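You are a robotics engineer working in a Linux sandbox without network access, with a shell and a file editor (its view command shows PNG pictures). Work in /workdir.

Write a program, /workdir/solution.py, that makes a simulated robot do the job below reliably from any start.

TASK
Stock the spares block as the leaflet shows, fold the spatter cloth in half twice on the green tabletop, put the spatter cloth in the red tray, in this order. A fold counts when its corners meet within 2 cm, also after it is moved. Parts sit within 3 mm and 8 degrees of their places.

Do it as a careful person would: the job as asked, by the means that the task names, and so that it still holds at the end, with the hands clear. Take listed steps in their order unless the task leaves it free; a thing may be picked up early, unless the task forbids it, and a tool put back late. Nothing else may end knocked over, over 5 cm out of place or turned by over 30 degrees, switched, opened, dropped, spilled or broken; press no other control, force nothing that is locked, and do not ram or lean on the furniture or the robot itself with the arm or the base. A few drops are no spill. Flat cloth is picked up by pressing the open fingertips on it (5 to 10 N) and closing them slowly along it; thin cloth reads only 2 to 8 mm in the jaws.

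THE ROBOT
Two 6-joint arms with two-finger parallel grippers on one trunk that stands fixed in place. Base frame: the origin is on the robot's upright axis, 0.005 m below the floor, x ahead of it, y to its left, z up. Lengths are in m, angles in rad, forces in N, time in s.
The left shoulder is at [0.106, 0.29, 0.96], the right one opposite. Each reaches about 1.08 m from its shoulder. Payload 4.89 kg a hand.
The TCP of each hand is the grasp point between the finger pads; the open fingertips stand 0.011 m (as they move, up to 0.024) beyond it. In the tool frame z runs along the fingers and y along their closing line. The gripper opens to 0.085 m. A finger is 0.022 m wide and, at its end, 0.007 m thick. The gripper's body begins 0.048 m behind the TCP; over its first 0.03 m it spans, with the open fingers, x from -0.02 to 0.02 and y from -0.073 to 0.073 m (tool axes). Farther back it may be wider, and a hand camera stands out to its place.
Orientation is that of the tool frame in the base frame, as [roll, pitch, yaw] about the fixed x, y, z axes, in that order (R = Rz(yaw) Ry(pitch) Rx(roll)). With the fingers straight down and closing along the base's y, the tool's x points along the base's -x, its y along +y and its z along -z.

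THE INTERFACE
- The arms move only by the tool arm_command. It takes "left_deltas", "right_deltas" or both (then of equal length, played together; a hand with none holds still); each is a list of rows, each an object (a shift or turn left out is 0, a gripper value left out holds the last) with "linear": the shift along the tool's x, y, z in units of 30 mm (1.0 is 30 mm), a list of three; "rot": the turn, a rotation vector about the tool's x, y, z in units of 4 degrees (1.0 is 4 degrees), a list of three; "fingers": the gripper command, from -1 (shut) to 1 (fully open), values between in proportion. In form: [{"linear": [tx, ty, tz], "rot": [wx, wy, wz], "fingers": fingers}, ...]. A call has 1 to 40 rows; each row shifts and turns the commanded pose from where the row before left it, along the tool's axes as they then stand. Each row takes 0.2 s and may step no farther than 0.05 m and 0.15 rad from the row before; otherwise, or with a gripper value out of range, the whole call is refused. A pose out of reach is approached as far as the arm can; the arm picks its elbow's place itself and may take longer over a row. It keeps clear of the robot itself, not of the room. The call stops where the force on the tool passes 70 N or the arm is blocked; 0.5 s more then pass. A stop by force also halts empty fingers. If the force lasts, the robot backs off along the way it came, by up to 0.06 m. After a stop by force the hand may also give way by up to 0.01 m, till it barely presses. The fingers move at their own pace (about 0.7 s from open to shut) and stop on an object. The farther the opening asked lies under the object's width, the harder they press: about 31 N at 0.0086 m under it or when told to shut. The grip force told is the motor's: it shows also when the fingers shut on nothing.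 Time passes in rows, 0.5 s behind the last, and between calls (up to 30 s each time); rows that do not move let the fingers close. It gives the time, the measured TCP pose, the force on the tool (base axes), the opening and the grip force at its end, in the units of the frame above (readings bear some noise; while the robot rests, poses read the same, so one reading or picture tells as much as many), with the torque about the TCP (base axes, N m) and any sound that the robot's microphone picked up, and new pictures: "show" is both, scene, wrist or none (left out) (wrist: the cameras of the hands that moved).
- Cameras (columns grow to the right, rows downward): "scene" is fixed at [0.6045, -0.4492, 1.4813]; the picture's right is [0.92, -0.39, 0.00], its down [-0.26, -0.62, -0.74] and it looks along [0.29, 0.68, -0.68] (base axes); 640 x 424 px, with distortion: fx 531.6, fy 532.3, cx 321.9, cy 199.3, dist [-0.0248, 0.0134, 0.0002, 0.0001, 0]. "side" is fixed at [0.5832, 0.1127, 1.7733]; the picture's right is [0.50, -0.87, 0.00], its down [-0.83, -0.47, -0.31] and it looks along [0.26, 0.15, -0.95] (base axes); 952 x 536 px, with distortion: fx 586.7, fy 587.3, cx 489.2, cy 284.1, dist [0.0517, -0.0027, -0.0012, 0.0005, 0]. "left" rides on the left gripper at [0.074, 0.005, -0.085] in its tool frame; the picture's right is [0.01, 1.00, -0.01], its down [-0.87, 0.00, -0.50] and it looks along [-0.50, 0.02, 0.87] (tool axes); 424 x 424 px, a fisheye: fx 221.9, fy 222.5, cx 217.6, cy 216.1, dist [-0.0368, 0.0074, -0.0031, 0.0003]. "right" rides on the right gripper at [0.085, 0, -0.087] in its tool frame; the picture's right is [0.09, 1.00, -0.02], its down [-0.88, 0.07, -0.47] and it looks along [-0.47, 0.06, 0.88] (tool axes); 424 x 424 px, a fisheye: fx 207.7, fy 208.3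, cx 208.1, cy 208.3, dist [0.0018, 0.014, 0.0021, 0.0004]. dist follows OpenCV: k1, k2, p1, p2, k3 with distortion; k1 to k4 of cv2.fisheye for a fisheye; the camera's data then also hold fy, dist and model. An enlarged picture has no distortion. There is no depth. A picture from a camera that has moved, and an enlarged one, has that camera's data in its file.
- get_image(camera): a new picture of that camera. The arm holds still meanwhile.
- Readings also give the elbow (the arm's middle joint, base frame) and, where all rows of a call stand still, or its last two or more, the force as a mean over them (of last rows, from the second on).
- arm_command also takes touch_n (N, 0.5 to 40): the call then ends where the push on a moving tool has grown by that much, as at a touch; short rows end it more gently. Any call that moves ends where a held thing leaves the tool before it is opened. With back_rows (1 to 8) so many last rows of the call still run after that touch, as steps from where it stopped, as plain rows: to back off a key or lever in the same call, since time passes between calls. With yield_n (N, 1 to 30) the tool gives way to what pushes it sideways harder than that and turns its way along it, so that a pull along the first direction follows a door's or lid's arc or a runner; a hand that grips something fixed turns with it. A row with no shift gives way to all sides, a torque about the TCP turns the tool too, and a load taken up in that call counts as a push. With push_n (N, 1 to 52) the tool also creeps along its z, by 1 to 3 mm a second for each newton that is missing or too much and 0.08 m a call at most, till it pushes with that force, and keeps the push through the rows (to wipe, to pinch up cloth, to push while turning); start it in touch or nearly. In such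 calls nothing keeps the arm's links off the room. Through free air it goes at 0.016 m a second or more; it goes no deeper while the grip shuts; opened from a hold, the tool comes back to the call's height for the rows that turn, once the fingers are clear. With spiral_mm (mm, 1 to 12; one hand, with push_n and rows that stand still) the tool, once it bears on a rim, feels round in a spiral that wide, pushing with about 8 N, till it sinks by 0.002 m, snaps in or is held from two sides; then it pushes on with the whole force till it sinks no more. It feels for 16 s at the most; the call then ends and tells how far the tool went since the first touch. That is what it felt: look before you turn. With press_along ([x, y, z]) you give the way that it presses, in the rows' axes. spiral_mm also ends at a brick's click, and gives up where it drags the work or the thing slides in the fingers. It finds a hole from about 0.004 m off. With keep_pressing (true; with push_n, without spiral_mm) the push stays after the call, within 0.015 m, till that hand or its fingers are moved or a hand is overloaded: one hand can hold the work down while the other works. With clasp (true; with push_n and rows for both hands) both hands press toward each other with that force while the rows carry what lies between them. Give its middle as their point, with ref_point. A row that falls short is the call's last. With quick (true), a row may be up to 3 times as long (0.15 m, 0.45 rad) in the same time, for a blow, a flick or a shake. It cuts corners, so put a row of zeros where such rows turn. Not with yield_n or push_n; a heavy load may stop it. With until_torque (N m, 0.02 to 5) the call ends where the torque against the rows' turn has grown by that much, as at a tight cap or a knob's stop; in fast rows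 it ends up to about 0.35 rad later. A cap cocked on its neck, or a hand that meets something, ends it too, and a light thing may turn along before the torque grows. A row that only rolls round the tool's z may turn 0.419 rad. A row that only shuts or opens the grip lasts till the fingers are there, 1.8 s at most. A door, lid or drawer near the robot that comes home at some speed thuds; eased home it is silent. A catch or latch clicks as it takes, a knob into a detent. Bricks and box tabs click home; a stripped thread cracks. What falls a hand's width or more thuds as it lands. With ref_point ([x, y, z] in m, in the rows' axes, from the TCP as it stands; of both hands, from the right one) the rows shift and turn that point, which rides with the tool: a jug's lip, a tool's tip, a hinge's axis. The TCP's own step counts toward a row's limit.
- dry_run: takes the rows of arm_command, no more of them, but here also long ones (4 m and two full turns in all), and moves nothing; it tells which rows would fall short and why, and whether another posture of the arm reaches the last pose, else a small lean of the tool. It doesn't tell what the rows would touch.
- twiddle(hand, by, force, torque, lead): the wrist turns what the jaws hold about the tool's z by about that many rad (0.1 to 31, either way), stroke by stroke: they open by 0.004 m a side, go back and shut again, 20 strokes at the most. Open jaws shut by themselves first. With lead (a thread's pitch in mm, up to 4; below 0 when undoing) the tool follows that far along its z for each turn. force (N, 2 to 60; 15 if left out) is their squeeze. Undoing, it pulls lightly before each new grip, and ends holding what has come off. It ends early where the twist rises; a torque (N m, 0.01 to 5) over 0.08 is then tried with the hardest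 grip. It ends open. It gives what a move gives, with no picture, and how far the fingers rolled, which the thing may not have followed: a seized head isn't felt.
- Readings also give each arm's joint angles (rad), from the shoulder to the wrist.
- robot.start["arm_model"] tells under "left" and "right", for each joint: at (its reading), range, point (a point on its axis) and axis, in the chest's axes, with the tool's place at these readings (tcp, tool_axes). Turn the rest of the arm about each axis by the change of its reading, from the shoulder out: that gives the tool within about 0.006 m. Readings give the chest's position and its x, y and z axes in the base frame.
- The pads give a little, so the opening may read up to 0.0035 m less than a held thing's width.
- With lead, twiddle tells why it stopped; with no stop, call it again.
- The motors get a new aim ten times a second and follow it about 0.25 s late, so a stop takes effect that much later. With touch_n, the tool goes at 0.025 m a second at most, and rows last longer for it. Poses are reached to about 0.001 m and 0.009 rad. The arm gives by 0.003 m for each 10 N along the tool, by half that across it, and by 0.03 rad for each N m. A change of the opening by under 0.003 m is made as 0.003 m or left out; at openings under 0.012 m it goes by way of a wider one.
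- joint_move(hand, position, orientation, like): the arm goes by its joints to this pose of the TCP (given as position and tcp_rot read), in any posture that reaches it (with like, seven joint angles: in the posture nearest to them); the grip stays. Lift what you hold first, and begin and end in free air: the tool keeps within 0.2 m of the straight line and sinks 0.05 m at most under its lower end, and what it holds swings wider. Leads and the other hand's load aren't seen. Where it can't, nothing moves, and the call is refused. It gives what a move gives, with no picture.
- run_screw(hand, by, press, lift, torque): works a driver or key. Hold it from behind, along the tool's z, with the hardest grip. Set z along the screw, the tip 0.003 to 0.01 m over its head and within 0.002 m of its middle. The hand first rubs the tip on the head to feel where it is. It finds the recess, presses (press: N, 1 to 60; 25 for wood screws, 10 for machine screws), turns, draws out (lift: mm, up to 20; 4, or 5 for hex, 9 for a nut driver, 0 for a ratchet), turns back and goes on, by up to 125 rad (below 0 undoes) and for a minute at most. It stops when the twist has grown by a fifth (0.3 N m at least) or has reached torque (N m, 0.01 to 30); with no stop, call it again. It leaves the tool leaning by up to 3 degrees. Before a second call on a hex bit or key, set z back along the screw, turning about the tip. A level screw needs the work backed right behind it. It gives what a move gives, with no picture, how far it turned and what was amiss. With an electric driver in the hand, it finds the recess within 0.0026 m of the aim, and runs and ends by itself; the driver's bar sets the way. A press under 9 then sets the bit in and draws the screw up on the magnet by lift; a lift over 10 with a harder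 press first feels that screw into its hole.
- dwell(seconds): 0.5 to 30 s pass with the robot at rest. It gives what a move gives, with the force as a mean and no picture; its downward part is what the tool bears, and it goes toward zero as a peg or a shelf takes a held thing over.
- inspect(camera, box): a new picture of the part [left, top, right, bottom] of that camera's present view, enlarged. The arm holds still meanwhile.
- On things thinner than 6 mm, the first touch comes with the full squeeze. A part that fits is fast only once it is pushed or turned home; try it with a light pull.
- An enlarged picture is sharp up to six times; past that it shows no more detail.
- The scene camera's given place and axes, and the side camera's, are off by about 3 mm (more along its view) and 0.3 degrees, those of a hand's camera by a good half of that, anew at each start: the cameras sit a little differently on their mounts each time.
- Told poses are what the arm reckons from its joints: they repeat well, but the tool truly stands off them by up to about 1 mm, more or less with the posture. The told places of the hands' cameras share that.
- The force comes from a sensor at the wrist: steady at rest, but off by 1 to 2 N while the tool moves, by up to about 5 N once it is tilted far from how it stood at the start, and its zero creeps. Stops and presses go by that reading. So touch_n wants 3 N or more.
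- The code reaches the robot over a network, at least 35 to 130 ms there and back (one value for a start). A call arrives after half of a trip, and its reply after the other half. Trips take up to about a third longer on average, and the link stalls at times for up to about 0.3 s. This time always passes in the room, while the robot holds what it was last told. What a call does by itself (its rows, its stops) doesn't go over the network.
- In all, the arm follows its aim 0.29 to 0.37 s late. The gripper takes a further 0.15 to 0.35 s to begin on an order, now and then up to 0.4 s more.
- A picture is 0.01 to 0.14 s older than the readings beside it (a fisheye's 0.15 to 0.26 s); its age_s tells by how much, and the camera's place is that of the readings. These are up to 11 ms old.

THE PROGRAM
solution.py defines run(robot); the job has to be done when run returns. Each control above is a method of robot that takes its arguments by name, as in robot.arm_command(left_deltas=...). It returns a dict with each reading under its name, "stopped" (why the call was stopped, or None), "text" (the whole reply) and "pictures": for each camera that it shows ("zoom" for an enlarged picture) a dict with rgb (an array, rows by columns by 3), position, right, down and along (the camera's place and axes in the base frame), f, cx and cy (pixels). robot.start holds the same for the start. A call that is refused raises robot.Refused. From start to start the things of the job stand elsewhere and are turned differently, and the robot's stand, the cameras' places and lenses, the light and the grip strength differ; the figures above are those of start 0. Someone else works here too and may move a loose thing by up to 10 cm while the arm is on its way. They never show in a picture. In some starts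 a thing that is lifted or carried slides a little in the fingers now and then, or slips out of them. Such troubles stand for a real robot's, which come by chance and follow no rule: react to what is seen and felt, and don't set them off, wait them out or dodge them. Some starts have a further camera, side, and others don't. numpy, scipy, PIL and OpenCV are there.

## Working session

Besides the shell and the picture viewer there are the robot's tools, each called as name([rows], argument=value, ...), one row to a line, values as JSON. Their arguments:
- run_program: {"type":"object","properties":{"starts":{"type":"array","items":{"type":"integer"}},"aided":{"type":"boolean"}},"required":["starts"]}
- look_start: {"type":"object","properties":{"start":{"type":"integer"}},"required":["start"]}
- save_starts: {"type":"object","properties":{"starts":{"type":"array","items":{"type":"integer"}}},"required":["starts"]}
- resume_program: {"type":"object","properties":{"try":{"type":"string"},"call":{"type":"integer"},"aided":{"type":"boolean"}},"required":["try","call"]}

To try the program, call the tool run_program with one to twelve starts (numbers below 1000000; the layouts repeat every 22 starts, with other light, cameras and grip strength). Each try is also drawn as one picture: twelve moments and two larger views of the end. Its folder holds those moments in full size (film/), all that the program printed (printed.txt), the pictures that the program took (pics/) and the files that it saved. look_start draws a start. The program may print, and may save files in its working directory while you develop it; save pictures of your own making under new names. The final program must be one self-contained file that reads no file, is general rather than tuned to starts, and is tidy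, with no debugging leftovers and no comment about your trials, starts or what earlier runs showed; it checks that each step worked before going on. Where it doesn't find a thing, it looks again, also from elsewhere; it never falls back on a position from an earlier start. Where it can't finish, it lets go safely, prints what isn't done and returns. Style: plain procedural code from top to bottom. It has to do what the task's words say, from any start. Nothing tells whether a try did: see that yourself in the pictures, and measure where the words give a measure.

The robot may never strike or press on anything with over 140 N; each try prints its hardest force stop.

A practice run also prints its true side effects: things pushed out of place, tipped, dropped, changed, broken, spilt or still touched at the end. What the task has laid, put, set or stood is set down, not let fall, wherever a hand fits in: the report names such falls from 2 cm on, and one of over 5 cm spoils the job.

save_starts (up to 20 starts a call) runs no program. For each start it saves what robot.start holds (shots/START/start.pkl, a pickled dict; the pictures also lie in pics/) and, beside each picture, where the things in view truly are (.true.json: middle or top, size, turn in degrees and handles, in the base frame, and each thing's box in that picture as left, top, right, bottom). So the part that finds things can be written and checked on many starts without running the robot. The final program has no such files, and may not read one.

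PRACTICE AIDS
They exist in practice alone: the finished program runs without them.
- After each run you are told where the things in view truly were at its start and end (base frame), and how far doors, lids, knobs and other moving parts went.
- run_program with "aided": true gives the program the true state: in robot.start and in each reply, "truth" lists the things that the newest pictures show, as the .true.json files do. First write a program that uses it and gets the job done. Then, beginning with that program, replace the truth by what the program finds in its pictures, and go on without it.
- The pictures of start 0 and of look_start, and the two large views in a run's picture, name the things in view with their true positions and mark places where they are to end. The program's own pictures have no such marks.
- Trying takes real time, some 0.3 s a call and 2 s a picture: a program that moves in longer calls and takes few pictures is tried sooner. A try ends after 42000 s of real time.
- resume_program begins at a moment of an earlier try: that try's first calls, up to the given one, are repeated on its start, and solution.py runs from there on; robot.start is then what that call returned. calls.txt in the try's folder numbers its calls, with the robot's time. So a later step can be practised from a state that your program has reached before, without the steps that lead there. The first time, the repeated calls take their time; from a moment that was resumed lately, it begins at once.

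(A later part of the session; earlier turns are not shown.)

```bash
cd /workdir && cat src/g_cloth.py
```

```text
# ---------------------------------------------------------------- looking at the cloth

# An edge of the cloth is (middle, direction away from the robot, length).
OUTWARD = {"left": 1, "right": -1}


def see_cloth(hand):
    """Look at the cloth from above; notes what is round it and gives its shape."""
    for height in (0.16 + np.ptp(S["cloth"] @ S["inward"]) / 2, 0.34, 0.38, 0.34):
        centre = at_height(rectangle(S["cloth"]).mean(0), S["top"])
        spot = on_table(np.clip(depth_behind_edge(centre) + 0.05, 0.14, 0.42), centre @ S["leftward"])
        go_high({hand: view_pose(hand, spot, height)})
        picture = look(hand)
        points = cloth_points(picture, centre, 0.5)
        if points is not None:
            shape = cloth_shape(points - edge_error(picture, hull(points)) * S["inward"], S["inward"])
            S["cloth"], S["clutter"] = shape["outline"], clutter(picture, centre)
            if np.linalg.norm(shape["centre"] - centre) < 0.05:
                return shape
    raise RuntimeError("the cloth was not found")


def expect_cloth(edge, length):
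    middle, inward, width = edge
    S["cloth"] = np.array([middle + u * length * inward + v * width / 2 * cross(UP, inward)
                           for u, v in ((0, -1), (1, -1), (1, 1), (0, 1))])


def within(points, outline, margin):
    return points is not None and all(depth_in(outline, point) > -margin for point in hull(points))


def folds_in(shape):
    """How often the cloth is folded in half, by its size against its size when flat; None if it lies otherwise."""
    sides = np.sort([shape["length"], shape["width"]]) / S["flat"]
    for folds, expected in enumerate(((1, 1), (0.5, 1), (0.5, 0.5))):
        if shape["fill"] > 0.88 and np.abs(sides - expected).max() < 0.1:
            return folds
    return None


def seen_corner(hand, edge, facing):
    """The corner on a hand's side of an edge of the cloth that faces in a direction, as that hand sees it."""
    outward = OUTWARD[hand] * S["leftward"]
    expected = edge[0] + edge[2] / 2 * outward
    points = cloth_points(look(hand), expected, 0.09, 0.001)
    corner = expected if points is None else cloth_corner(points, outward, facing)
    return corner if np.linalg.norm(corner - expected) < 0.07 else expected


# ---------------------------------------------------------------- sliding and clamping the cloth

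# The cloth is slid over the table's edge and clamped there, one finger under it and one on it.
# A hold gives for each hand how far to the left of an edge's middle it clamps, and how far it is swung round.
FLAT_OVERHANG, STRIP_OVERHANG, CORNER_OVERHANG = 0.021, 0.029, 0.031
FLAT_INSET, STRIP_INSET = 0.03, 0.024
EDGE_GAP, CLAMP_TILT, CLAMP_OPENING, SWUNG_APART = 0.003, 1.0, 0.062, 0.35
# The lower fingertip's way round the overhang to the table's face, as (ahead, height, lean, opening).
WAY_IN = [(-0.04, 0.14, 0.6, CLAMP_OPENING), (-0.044, 0.02, CLAMP_TILT, CLAMP_OPENING),
          (-0.038, -0.025, CLAMP_TILT, CLAMP_OPENING), (-0.012, -0.031, CLAMP_TILT, CLAMP_OPENING),
          (0, -0.022, CLAMP_TILT, CLAMP_OPENING)]
# A held edge's way down to its place, as (distance short of it, height, share of the last lean).
LANDING = [(0.038, 0.05, 0.7), (0.014, 0.022, 1), (0.007, 0.006, 1)]


def holding_cloth(hands):
    return all(0.001 < S["width"][hand] < 0.012 for hand in hands)


def leaning(hand, pose_at, wanted):
    """Of the poses that a function gives for a lean, one in reach and clear of things, nearest to the wanted lean."""
    poses = [pose_at(wanted + change) for change in sorted(np.linspace(-0.4, 1.2, 33), key=abs)]
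    balls = obstacles(on_block(0.0, 0.0, 0.0))

    def merit(pose):
        if reaches(hand, *pose, 0.03):
            return min(clearance(pose, 0.022, balls), 0.002)
        return min(posture(hand, *pose)[0], 0.01) - 1
    return drawn_in(hand, *max(poses, key=merit))


def lower_fingertip(R, opening):
    return R @ [0, -math.copysign(opening / 2, R[2, 1]), fingertip(opening)]


def clamp_pose(hand, hold, edge, ahead, height, tilt, opening=0.0):
    """A hand's pose with its lower fingertip so far ahead of an edge and above it, and its camera outward."""
    (middle, inward, _), (aside, swing) = edge, hold[hand]
    left, way = cross(UP, inward), turn(UP, swing) @ inward
    tip = middle + aside * left + ahead * inward + height * UP
    clamping = tool_frame(lean(way, CLAMP_TILT), OUTWARD[hand] * lean(way, CLAMP_TILT + math.pi / 2))

    def pose_at(tilt):
        R = turn(left, CLAMP_TILT - tilt) @ clamping
        return tip - lower_fingertip(R, opening), R
    return leaning(hand, pose_at, tilt) if tilt < CLAMP_TILT else pose_at(tilt)


def at_corners(width, inset):
    return {hand: OUTWARD[hand] * (width / 2 - inset) for hand in HANDS}


def best_hold(asides, side):
    """The least swung hold that the arms can take at a place along the table's edge, or None.

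    Two hands that clamp close together are swung apart.
    """
    rim, both = (on_table(0, side), S["inward"], 0), len(asides) > 1
    apart = SWUNG_APART * (both and asides["left"] < 0.09)
    for swing in (0, -0.15, -0.3, -0.45, -0.6) if both else (0,):
        hold = {hand: (aside, swing - OUTWARD[hand] * apart) for hand, aside in asides.items()}
        if all(reaches(hand, *clamp_pose(hand, hold, rim, *point)) for hand in hold
               for point in WAY_IN[1:] + [(-0.015, 0, CLAMP_TILT), (-0.02, 0.13, CLAMP_TILT)]):
            return hold
    return None


def best_side(asides, wanted, length, width):
    """The place along the table's edge where a cloth of this size lies clear of other things and is easy to clamp."""
    others = S["clutter"][depth_behind_edge(S["clutter"]) < length] @ S["leftward"]

    def cost(side):
        holds = [best_hold(asides, side + error) for error in (-0.01, 0.01)]
        swing = max(-swing for hold in holds for _, swing in hold.values()) if all(holds) else 100
        gap = np.abs(others - side).min(initial=1) - width / 2
        return 8 * max(0.025 - gap, 0) + abs(side - wanted) + 0.5 * swing
    return min(wanted + np.arange(-0.2, 0.201, 0.01), key=cost)


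def angle_to_inward(direction):
    return math.atan2(-direction @ S["leftward"], direction @ S["inward"])


def slide_cloth(presses, closing, opening, pivot, goals):
    """Press the fingers of each hand on a point of the cloth and lead a pivot through goals (point, angle turned).

    Gives whether the cloth still lay where it was seen.
    """
    def route(hand, closing):
        poses = []
        for goal, angle in [(pivot, 0)] + goals:
            point, span = goal + turn(UP, angle) @ (presses[hand] - pivot), turn(UP, angle) @ closing
            away = cross(span, UP) * np.sign(cross(span, UP) @ (point - S["arm"][hand]["shoulder"]))
            poses.append(leaning(hand, lambda tilt: tip_pose(point, tool_frame(lean(away, tilt), span), opening), 0))
        return poses

    def winding(hand, poses):
        rolls = [posture(hand, *pose)[1] for pose in poses]
        return np.abs(rolls).max() + 10 * (abs(rolls[-1] - rolls[0] + goals[-1][1]) > 2)

    routes = {hand: min(route(hand, closing), route(hand, -closing), key=lambda poses: winding(hand, poses)) for hand in presses}
    go_high({hand: raised(poses[0], 0.14) for hand, poses in routes.items()})
    move_together({hand: [raised(poses[0], 0.04)] for hand, poses in routes.items()}, opening=opening)
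    if not all(arrived(hand, raised(poses[0], 0.04)) and within(cloth_points(look(hand), presses[hand], 0.1), S["cloth"], 0.03)
               for hand, poses in routes.items()):
        return False
    move_together({hand: [raised(poses[0], 0.012)] for hand, poses in routes.items()}, step=0.015)
    move_together({hand: [raised(poses[0], 0.001)] for hand, poses in routes.items()}, step=0.0015, touch_n=3)
    send({hand: [S["aim"][hand]] * 7 for hand in routes}, push_n=5)
    move_together({hand: [raised(pose, (S["aim"][hand][0] - poses[0][0])[2]) for pose in poses[1:]]
                   for hand, poses in routes.items()}, step=0.006, swing=0.07, push_n=5)
    move_together({hand: [raised(S["aim"][hand], 0.04)] for hand in routes}, step=0.02)
    S["cloth"] = goals[-1][0] + (S["cloth"] - pivot) @ turn(UP, goals[-1][1]).T
    S["open"] = turn(UP, goals[-1][1]) @ S["open"]
    return True


def shape_as_expected(hand):
    """The cloth's shape if it lies where it was slid to, else None."""
    expected = S["cloth"]
    shape = see_cloth(hand)
    return shape if within(shape["outline"], expected, 0.03) and depth_behind_edge(shape["outline"]).min() < -0.005 else None


def turn_to_edge(hand, shape, along, overhang, asides):
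    """Turn the folded cloth so that a direction in it points away from the robot and its near end overhangs the table.

    Gives its shape there, or None.
    """
    centre, length, angle = shape["centre"], np.ptp(shape["outline"] @ along), angle_to_inward(along)
    side = best_side(asides, centre @ S["leftward"], length, 0.2)
    goals = [(on_table(length / 2 + 0.01, side), angle)] * (abs(angle) > 0.3)
    goals.append((on_table(((centre - shape["outline"]) @ along).max() - overhang, side), angle))
    return shape_as_expected(hand) if slide_cloth({hand: centre}, along, FULL_OPENING, centre, goals) else None


def carry_cloth(hold, edge, path, **options):
    """Lead the hands along a path of (ahead, height, lean) from an edge; whether they got there with the cloth."""
    routes = {hand: [clamp_pose(hand, hold, edge, *point) for point in path] for hand in hold}
    move_together(routes, **options)
    return all(arrived(hand, route[-1], 0.01) for hand, route in routes.items()) and holding_cloth(hold)


def work_fingers(hold, edge, path):
    """Move the hands and their fingers together through a path of (ahead, height, lean, opening), a row each."""
    send({hand: [clamp_pose(hand, hold, edge, *point) for point in path] for hand in hold}, [point[3] for point in path])


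def feel_edge(shape):
    """Note the table's front edge as a fingertip of each hand feels it in front of the flat cloth."""
    asides, felt = at_corners(shape["width"], FLAT_INSET), {}
    side = best_side(asides, shape["centre"] @ S["leftward"], 0.06, shape["width"])
    hold, rim = best_hold(asides, side), (on_table(0, side), S["inward"], 0)
    require(hold, "the table's edge is out of reach")
    go_high({hand: clamp_pose(hand, hold, rim, *WAY_IN[0]) for hand in hold})
    carry_cloth(hold, rim, [(-0.018, height, CLAMP_TILT, 0.04) for height in (0.03, -0.012)], opening=0.04)
    for hand in hold:
        touched = move(hand, [clamp_pose(hand, hold, rim, 0.014, -0.012, CLAMP_TILT, 0.04)], step=0.0012, touch_n=4)["stopped"]
        p, R = S["pose"][hand]
        felt[hand] = p + lower_fingertip(R, 0.04) + 0.011 * abs(R[:, 0] @ S["inward"]) * S["inward"]
        move(hand, [clamp_pose(hand, hold, rim, -0.018, height, CLAMP_TILT, 0.04) for height in (-0.012, 0.03)])
        require(touched, "the table's edge could not be felt")
    S["leftward"] = unit(at_height(felt["left"] - felt["right"], 0))
    S["inward"] = cross(S["leftward"], UP)
    S["front"] = felt["left"] @ S["inward"]


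def clamp_overhang(asides, middle):
    """Clamp the cloth beside a point that overhangs the table; gives the hold and the depth of the bite, or None."""
    hold = best_hold(asides, middle @ S["leftward"])
    if not hold:
        return None
    gap = EDGE_GAP + max(0.011 * abs(math.sin(swing)) for _, swing in hold.values())
    rim = (on_table(-gap, middle @ S["leftward"]), S["inward"], 0)
    go_high({hand: clamp_pose(hand, hold, rim, *WAY_IN[0]) for hand in hold})
    carry_cloth(hold, rim, WAY_IN[1:-1], opening=CLAMP_OPENING)
    carry_cloth(hold, rim, WAY_IN[-1:], step=0.003, touch_n=4)
    if all(arrived(hand, clamp_pose(hand, hold, rim, *WAY_IN[-1])) for hand in hold):
        work_fingers(hold, rim, np.linspace(WAY_IN[-1], (0, -0.008, CLAMP_TILT, 0.016), 12))
        work_fingers(hold, rim, [(0, 0.002, CLAMP_TILT, 0)] * 9)
        if holding_cloth(hold):
            return hold, (rim[0] - middle) @ S["inward"]
        work_fingers(hold, rim, [(0, -0.008, CLAMP_TILT, 0.02)] * 4)
    carry_cloth(hold, rim, [(-0.04, -0.008, CLAMP_TILT, 0.02), WAY_IN[1]])
    return None


def lay_edge(hold, edge, bite, tilt, level, approach=LANDING):
    """Lower the held edge onto an edge, the fingers leaning toward the cloth, and draw them off it."""
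    way = math.copysign(1, tilt)
    path = [(way * (bite + ahead), level + height, share * tilt) for ahead, height, share in approach]
    carry_cloth(hold, edge, path, step=0.012)
    work_fingers(hold, edge, [(*path[-1], opening) for opening in (0.014, 0.018, 0.022, 0.022)])
    carry_cloth(hold, edge, [(-0.008 * way, level + height, tilt, 0.022) for height in (bite + 0.006, 0.09)], step=0.01)


# ---------------------------------------------------------------- folding the cloth and putting it away

def fold_first(hand, shape):
    """Hang the cloth from its near corners, lay its lower half down away from the robot and bring the corners back."""
    middle, inward, width = near_edge(shape)
    left, asides = cross(UP, inward), at_corners(width, FLAT_INSET)
    presses = {hand: middle + 0.042 * inward + 0.95 * aside * left for hand, aside in asides.items()}
    side = best_side(asides, middle @ S["leftward"], shape["length"] - FLAT_OVERHANG, width)
    shape = (slide_cloth(presses, left, 0.03, middle, [(on_table(-FLAT_OVERHANG, side), angle_to_inward(inward))])
             and shape_as_expected(hand))
    clamped = shape and clamp_overhang(asides, near_edge(shape)[0])
    if not clamped:
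        return
    hold, bite = clamped
    hang, laid = shape["length"] - bite, (on_table(0.03, side), S["inward"], width)
    if (carry_cloth(hold, laid, [(-0.03, 0.04, CLAMP_TILT), (0.05, 0.16, 0.5), (0.05, hang + 0.015, 0.1),
                                 (0, hang + 0.015, 0)], step=0.02)
            and carry_cloth(hold, laid, [(0, hang - 0.005, 0), (0.035, hang - 0.045, 0), (0.15, 0.115, 0.1),
                                         (0.09, 0.1, 0.3)], step=0.012)):
        laid = edge_between(*(seen_corner(name, laid, -S["inward"]) for name in HANDS))
    # The upper edge is gathered to the lower one's width and set off by what the layers shift in the second fold.
    asides = at_corners(np.clip(laid[2] + 0.005, width - 0.018, width), FLAT_INSET)
    offset = 0.003 * OUTWARD[hand] - 0.001
    hold = {name: (asides[name] + offset, swing) for name, (_, swing) in hold.items()}
    lay_edge(hold, laid, bite - 0.005, 0.95, 0.005)
    expect_cloth(laid, shape["length"] / 2)
    S["open"] = -laid[1]


def fold_second(hand, shape):
    """Turn the strip end on, draw it toward the robot by its near corners and turn these over onto the far ones."""
    along = shape["ahead"] if shape["length"] > shape["width"] else cross(UP, shape["ahead"])
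    along = along * OUTWARD[hand] * np.sign(cross(UP, along) @ S["open"])
    shape = turn_to_edge(hand, shape, along, STRIP_OVERHANG, at_corners(S["flat"] / 2, STRIP_INSET))
    near = shape and near_edge(shape)
    clamped = near and clamp_overhang(at_corners(near[2], STRIP_INSET), near[0])
    if not clamped:
        return
    (hold, bite), half, side = clamped, shape["length"] / 2, near[0] @ S["leftward"]
    arc = [((bite - half) * math.cos(angle), (half - bite) * math.sin(angle), 0.6 - 0.6 * angle)
           for angle in np.linspace(0.2, 1.1, 5)]
    carry_cloth(hold, (on_table(0.028, side), S["inward"], 0), arc, step=0.012)

    # The far end is taken square to the way from the held open corner to the far one.
    outward = OUTWARD[hand] * near[2] / 2
    corner = seen_corner(hand, (on_table(half + 0.015, side), S["inward"], near[2]), S["inward"])
    way = unit(corner - on_table(0, side + outward))
    far = (corner - outward * cross(UP, way), way, near[2])
    other, crease, radius = HANDS[hand == "left"], (far[0] - half * way, way, 0), half - bite - 0.011
    arcs = {hand: [(radius * math.sin(angle), radius * math.cos(angle), -0.3 - 0.25 * angle) for angle in (0.2, 0.7, 1.25)],
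            other: [(0.84 * radius * math.sin(angle), 0.91 * radius * math.cos(angle), 0.2) for angle in (0.2, 0.6, 1.0)]}
    slack = {**hold, hand: (hold[hand][0] - 0.007 * OUTWARD[hand], hold[hand][1])}
    move_together({name: [clamp_pose(name, slack, crease, *point) for point in arcs[name]] for name in HANDS}, step=0.012)

    # From here the stiff folded side sinks by itself; held any longer, it would drag the lower half along.
    helper, (ahead, height, tilt) = {other: hold.pop(other)}, arcs[other][-1]
    work_fingers(helper, crease, [(ahead + 0.008 * k, height + 0.008 * k, tilt, 0.014) for k in (0, 0, *range(7))])
    carry_cloth(helper, (crease[0] - 1.5 * outward * S["leftward"], S["inward"], 0), [(0.06, 0.2, 0, 0.014)])
    lay_edge(hold, far, bite + 0.004, -0.75, 0.008, LANDING[1:])
    expect_cloth(far, -half)
    S["open"] = S["inward"] + OUTWARD[hand] * S["leftward"]


def diagonal(shape, direction):
    """The direction of the cloth's diagonal that is nearest to a given one."""
    return max((unit(corner - at_height(shape["centre"], corner[2])) for corner in rectangle(shape["outline"])),
               key=lambda way: way @ direction)


def see_tray(hand, hold, height):
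    """Carry the cloth to where the hand's camera sees all of the tray past it, and note the tray's place."""
    for aside in (0.12, 0.16, 0.08):
        middle = at_height(S["tray"].mean(0), S["top"])
        way = unit(at_height(middle - S["arm"][hand]["shoulder"], 0))
        if not carry_cloth(hold, (middle - OUTWARD[hand] * aside * cross(UP, way), way, 0), [(-0.14, height, 0.2)], step=0.02):
            return False
        area, corners = find_tray(look(hand), middle, 0.35)
        if area:
            S["tray"] = corners
            if area > 0.025:
                return True
    return False


def place_in_tray(hand, hold, length, bite):
    """The held corner's place and the cloth's direction, along that diagonal of the tray which suits the hand best."""
    middle = at_height(S["tray"].mean(0), S["top"] + TRAY_FLOOR)

    def cost(laid):
        first, last = (clamp_pose(hand, hold, laid, *point) for point in ((length, length, 0.2), (bite, 0.01, 0.45)))
        return (10 * (not (reaches(hand, *first) and reaches(hand, *last))) + first[1][2, 2]
                + abs(posture(hand, *last)[1] - posture(hand, *S["aim"][hand])[1])
                - 100 * min(clearance(last, 0.022, obstacles(last[0])), 0.02))
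    return min(((middle - length / 2 * way, way, 0) for way in map(unit, S["tray"] - S["tray"].mean(0))), key=cost)


def carry_to_tray(hand, shape):
    """Hang the folded cloth from its open corner, set the opposite one into the tray's far corner and lay it down."""
    shape = turn_to_edge(hand, shape, diagonal(shape, -S["open"]), CORNER_OVERHANG, {hand: 0})
    if not shape:
        return
    along = diagonal(shape, S["inward"])
    extent = (shape["outline"] - shape["centre"]) @ along
    corner, length = shape["centre"] + extent.min() * along, np.ptp(extent)
    clamped = clamp_overhang({hand: 0}, corner)
    if not clamped:
        return
    hold, bite = clamped
    hang, back = length - bite, (on_table(0.02, corner @ S["leftward"]), S["inward"], 0)
    way_down = [(length - 0.008, hang + height, 0.2) for height in (0.1, 0.02)]
    laid = (carry_cloth(hold, back, [(-0.02, 0.04, CLAMP_TILT), (0.05, hang, 0.5), (0.05, hang + 0.1, 0.2)], step=0.02)
            and see_tray(hand, hold, hang + 0.1) and place_in_tray(hand, hold, length, bite))
    if not (laid and carry_cloth(hold, laid, way_down, step=0.02)):
        laid = back
        carry_cloth(hold, laid, way_down, step=0.02)
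    carry_cloth(hold, laid, [(length - 0.012, hang - 0.005, 0.25), (length - 0.07, hang - 0.045, 0.3)], step=0.012)
    lay_edge(hold, laid, bite - 0.005, 0.45, 0.002)
    S["cloth"] = laid[0] + (S["cloth"] - corner) @ turn(UP, -angle_to_inward(laid[1])).T
    S["open"] = -laid[1]


def fold_and_stow(hand):
    """Look at the cloth and do what is due, till it lies in the tray folded twice."""
    shape = see_cloth(hand)
    S["flat"], S["open"] = (shape["length"] + shape["width"]) / 2, -S["inward"]
    feel_edge(shape)
    for _ in range(14):
        shape = see_cloth(hand)
        centre, folds = shape["centre"], folds_in(shape)
        if depth_behind_edge(shape["outline"]).min() < -0.012:
            slide_cloth({hand: centre}, S["leftward"], FULL_OPENING, centre, [(centre + 0.05 * S["inward"], 0)])
            continue
        require(folds is not None, "the cloth lies in a heap")
        if folds == 2 and within(shape["outline"], S["tray"], 0.006):
            return
        require(depth_in(S["tray"], centre) < -0.03, "the cloth lies on the tray's rim")
        (fold_first, fold_second, carry_to_tray)[folds](hand, shape)
    raise RuntimeError("the cloth could not be taken hold of")
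```

```bash
cd /workdir && ls runs | tail -20 && ls runs/078_start189 && cat src/dev2.py && cat src/dev.py | head -100
```

```text
073_start185
073_start186
073_start187
073_start188
073_start189
073_start190
073_start191
074_start184
075_start184
076_start184
077_start180
077_start183
077_start185
077_start188
078_start180
078_start187
078_start189
078_start191
079_start183
079_start184
calls.txt
film
film.png
log.txt
pics
printed.txt
rec.pkl
solution.py
texts.txt

def gaps():
    t = [t for t in last_truth() if t["name"] == "spatter cloth"]
    if not t or "own_corners" not in t[0]: return ""
    C = np.array(t[0]["own_corners"]); D = np.linalg.norm(C[:, None] - C, axis=2) * 1000
    return f" GAP {D[0, 3]:.0f} {D[1, 2]:.0f} max {D.max():.0f}"
def st(): return cloth_truth() + gaps() + f" w {S['width']['left'] * 1000:.1f} {S['width']['right'] * 1000:.1f} g {S['grip']['left']:.0f} {S['grip']['right']:.0f}"
_le = seen_corner
def seen_corner(h, e, f):
    r = _le(h, e, f); P("  seen_corner", h, rel(r), cloth_truth()); return r
PEEK = [0]
def peek(hold):
    c = np.mean([S["pose"][h][0] for h in hold], 0)
    zoom("scene", c * [1, 1, 0.5] + [0, 0, S["top"] / 2] + 0.03 * S["inward"], 0.2); P("  peek", S["robot"].n, st())
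_cc = carry_cloth
def carry_cloth(hold, edge, path, **k):
    was = holding_cloth(hold) and "opening" not in k
    r = _cc(hold, edge, path, **k)
    err = max(np.linalg.norm(S["pose"][h][0] - clamp_pose(h, hold, edge, *path[-1])[0]) for h in hold)
    if err > 0.003: P("  SHORT", S["robot"].n, round(err * 1000), short(path[-1]))
    if was and not r: P("  LOST")
    if was and (PEEK[0] or not r): peek(hold)
    return r
_wf = work_fingers
def work_fingers(hold, edge, path):
    if len(path) == 9 and path[0][3] == 0.014 and PEEK[0]: peek(HANDS)
    _wf(hold, edge, path)
_co = clamp_overhang
def clamp_overhang(asides, middle):
    r = _co(asides, middle); P(S["robot"].n, "clamp", rel(middle), "->", r and (short(list(r[0].values())[0]), short(r[1])), st()); return r
trace("see_cloth", after=lambda: cloth_truth() + gaps())
trace("slide_cloth", "see_tray", "shape_as_expected", only_bad=True)
def start(robot):
    begin(Spy(robot))
    S["robot"].get_image(camera="scene"); true_world(last_truth()); S["loose"] = []
    S["seated"] = {(k["name"], i): seated_part(k, i) for k in KINDS for i in range(4)}
    return nearest_hand(S["tray"].mean(0))

np.set_printoptions(precision=4, suppress=True, linewidth=200)
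_log = []
def P(*a):
    if not _log: _log.append(open("log.txt", "w"))
    print(*a, file=_log[0], flush=True)
def things(r, name):
    T = r.get("truth", [])
    T = T["things"] if isinstance(T, dict) else T
    return [t for t in T if t["name"] == name]
def corners_true(cam="scene", radius=0.22, tag="", dz=0.04):
    c = S["cc"]
    view = present_view(cam)
    px = project(view, [c + [0, 0, dz] + radius * d for d in (view["right"], -view["right"], view["down"] * .7, -view["down"] * .7)])
    h, w = view["rgb"].shape[:2]
    lo = np.clip(px.min(0), 0, [w - 20, h - 20]); hi = np.clip(px.max(0), lo + 20, [w, h])
    r = S["robot"].inspect(camera=cam, box=[int(v) for v in (*lo, *hi)])
    t = things(r, "spatter cloth")[0]
    P(tag, str(t["own_corners"]).replace("0.", "."), t["top_z"], t["lies_open"], "| outline", str([c[:2] for c in t["corners"]]).replace("0.", ".")); S["outline"] = np.array(t["corners"])
    return np.array(t["own_corners"])
def true_part(t):
    kind = NOZZLE if t["name"] == "gas nozzle" else TIP
    tl = math.radians(t["tilt"])
    axis = heading(math.radians(t["yaw"] + (90 if kind is NOZZLE else -90))) * math.sin(tl) + UP * math.cos(tl)
    return {"kind": kind, "axis": axis, "foot": np.array(t["centre"]) - axis * kind["outline"][-1, 0] * S["scale"] / 2}
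def true_world(T):
    g = lambda n: [t for t in T if t["name"] == n]
    t = g("green tabletop")[0]
    n = heading(math.radians(t["yaw"] + 90)); e = cross(UP, n)
    S.update(top=t["top"][2], inward=n, leftward=e, front=n @ t["top"] - 0.35, ends=(e @ t["top"] - 0.862, e @ t["top"] + 0.862))
    b = g("spares block")[0]
    S.update(scale=b["size"][0] / 0.165, block=(*b["centre"][:2], math.radians(b["yaw"])), seated={})
    t = g("red tray")[0]; u = heading(math.radians(t["yaw"])) * t["size"][0] / 2; v = cross(UP, u)
    S["tray"] = np.array([t["top"] + u * i + v * j for i, j in ((-1, -1), (1, -1), (1, 1), (-1, 1))])
    S["cloth"] = np.array(g("spatter cloth")[0]["corners"])
    seen = {}
    for t in g("gas nozzle") + g("contact tip"): seen[tuple(t["centre"])] = true_part(t)
    S["loose"] = list(seen.values())

import pickle, sys
REC = []
class Spy:
    def __init__(self, robot): self.r = robot; self.start = robot.start; self.Refused = robot.Refused; self.n = 0
    def __getattr__(self, name):
        def call(**k):
            r = getattr(self.r, name)(**k); self.n += 1
            S["last"] = r
            if "time_s" in r: S["t"] = r["time_s"]
            note(r)
            f = sys._getframe(1); tags = []
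            while f and f.f_code.co_name != "run": tags.append(f.f_code.co_name); f = f.f_back
            if r.get("stopped") and "as much as was asked" not in r["stopped"] and "it sank" not in r["stopped"]: P("  STOP", self.n, tags[1:5], r["stopped"][:110])
            with open("texts.txt", "a") as tf: print("#", self.n, name, tags[:5], {a: (len(b) if "deltas" in a else b) for a, b in k.items()}, "\n" + r.get("text", ""), file=tf)
            if "sound" in r.get("text", ""): P("  SOUND", self.n, tags[:4], [l for l in r["text"].splitlines() if "sound" in l])
            for cam, p in r.get("pictures", {}).items():
                rec = dict(n=self.n, tags=tags, tag=S.get("tag"), cam=k.get("camera", cam), pic={a: b for a, b in p.items() if a != "rgb"}, png=cv2.imencode(".png", np.ascontiguousarray(p["rgb"]))[1].tobytes(), truth=r.get("truth"),
                           S={a: b for a, b in S.items() if a not in ("robot", "cameras", "last", "views")})
                with open("rec.pkl", "ab") as f: pickle.dump(rec, f)
            return r
        return call
def last_truth():
    T = S["last"].get("truth", [])
    return T["things"] if isinstance(T, dict) else T

def short(v):
    if isinstance(v, dict): return (f"{v['kind']['name'][0]}{'S' if standing(v) else 'L'}{(v['foot'] * 1000).round().astype(int).tolist()}s{v.get('support', 0):.2f}" if "foot" in v else f"{rel(v['centre'])}@{rdeg(v['ahead'])} {v['length'] * 1000:.0f}x{v['width'] * 1000:.0f} f{v['fill']:.2f}" if "fill" in v else v.get("name", "{}")[:3])
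    if isinstance(v, np.ndarray): return str(v.round(4).tolist()) if v.size <= 4 else "A"
    if isinstance(v, (tuple, list)): return "(" + ",".join(short(x) for x in v[:8]) + ")"
    if isinstance(v, float): return f"{v:.4f}"
    return str(v)
def trace(*names, only_bad=False, after=None):
    for name in names:
        def wrap(f, name=name):
            def g(*a, **k):
                r = f(*a, **k)
                if not only_bad or r is None or r is False or r is np.False_:
                    P(S["robot"].n, round(S.get("t", 0)), name, short(a)[:90], "->", short(r)[:60], after() if after else "")
                return r
            return g
        globals()[name] = wrap(globals()[name])
def world():
    T = last_truth(); o = f"top {S['top']:.4f} sc {S['scale']:.3f} blk {short(S['block'])} front {S['front']:.3f}@{math.degrees(bearing(S['inward'])):.1f} ends {short(S['ends'])} seated {len(S['seated'])} loose {short(S['loose'])}"
    for t in T:
        if t["name"] == "green tabletop": o += f" TRUE top {t['top'][2]} front {heading(math.radians(t['yaw'] + 90)) @ t['top'] - 0.35:.3f}@{t['yaw'] + 90}"
    return o

def cloth_truth():
    t = [t for t in last_truth() if t["name"] == "spatter cloth"]
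    if not t or "own_corners" not in t[0]: return ""
    C = np.array(t[0]["own_corners"]); C = np.c_[depth_behind_edge(C), C @ S["leftward"], C[:, 2] - S["top"]]
    return "TRUE " + str((C * 1000).round().astype(int).tolist()).replace(" ", "") + f" top {(t[0]['top_z'] - S['top']) * 1000:.0f} open {t[0]['lies_open']}"
def rel(p): return [round(depth_behind_edge(p) * 1000), round(p @ S["leftward"] * 1000)]
def rdeg(d): return round(math.degrees(math.atan2(d @ S["leftward"], d @ S["inward"])), 1)
```

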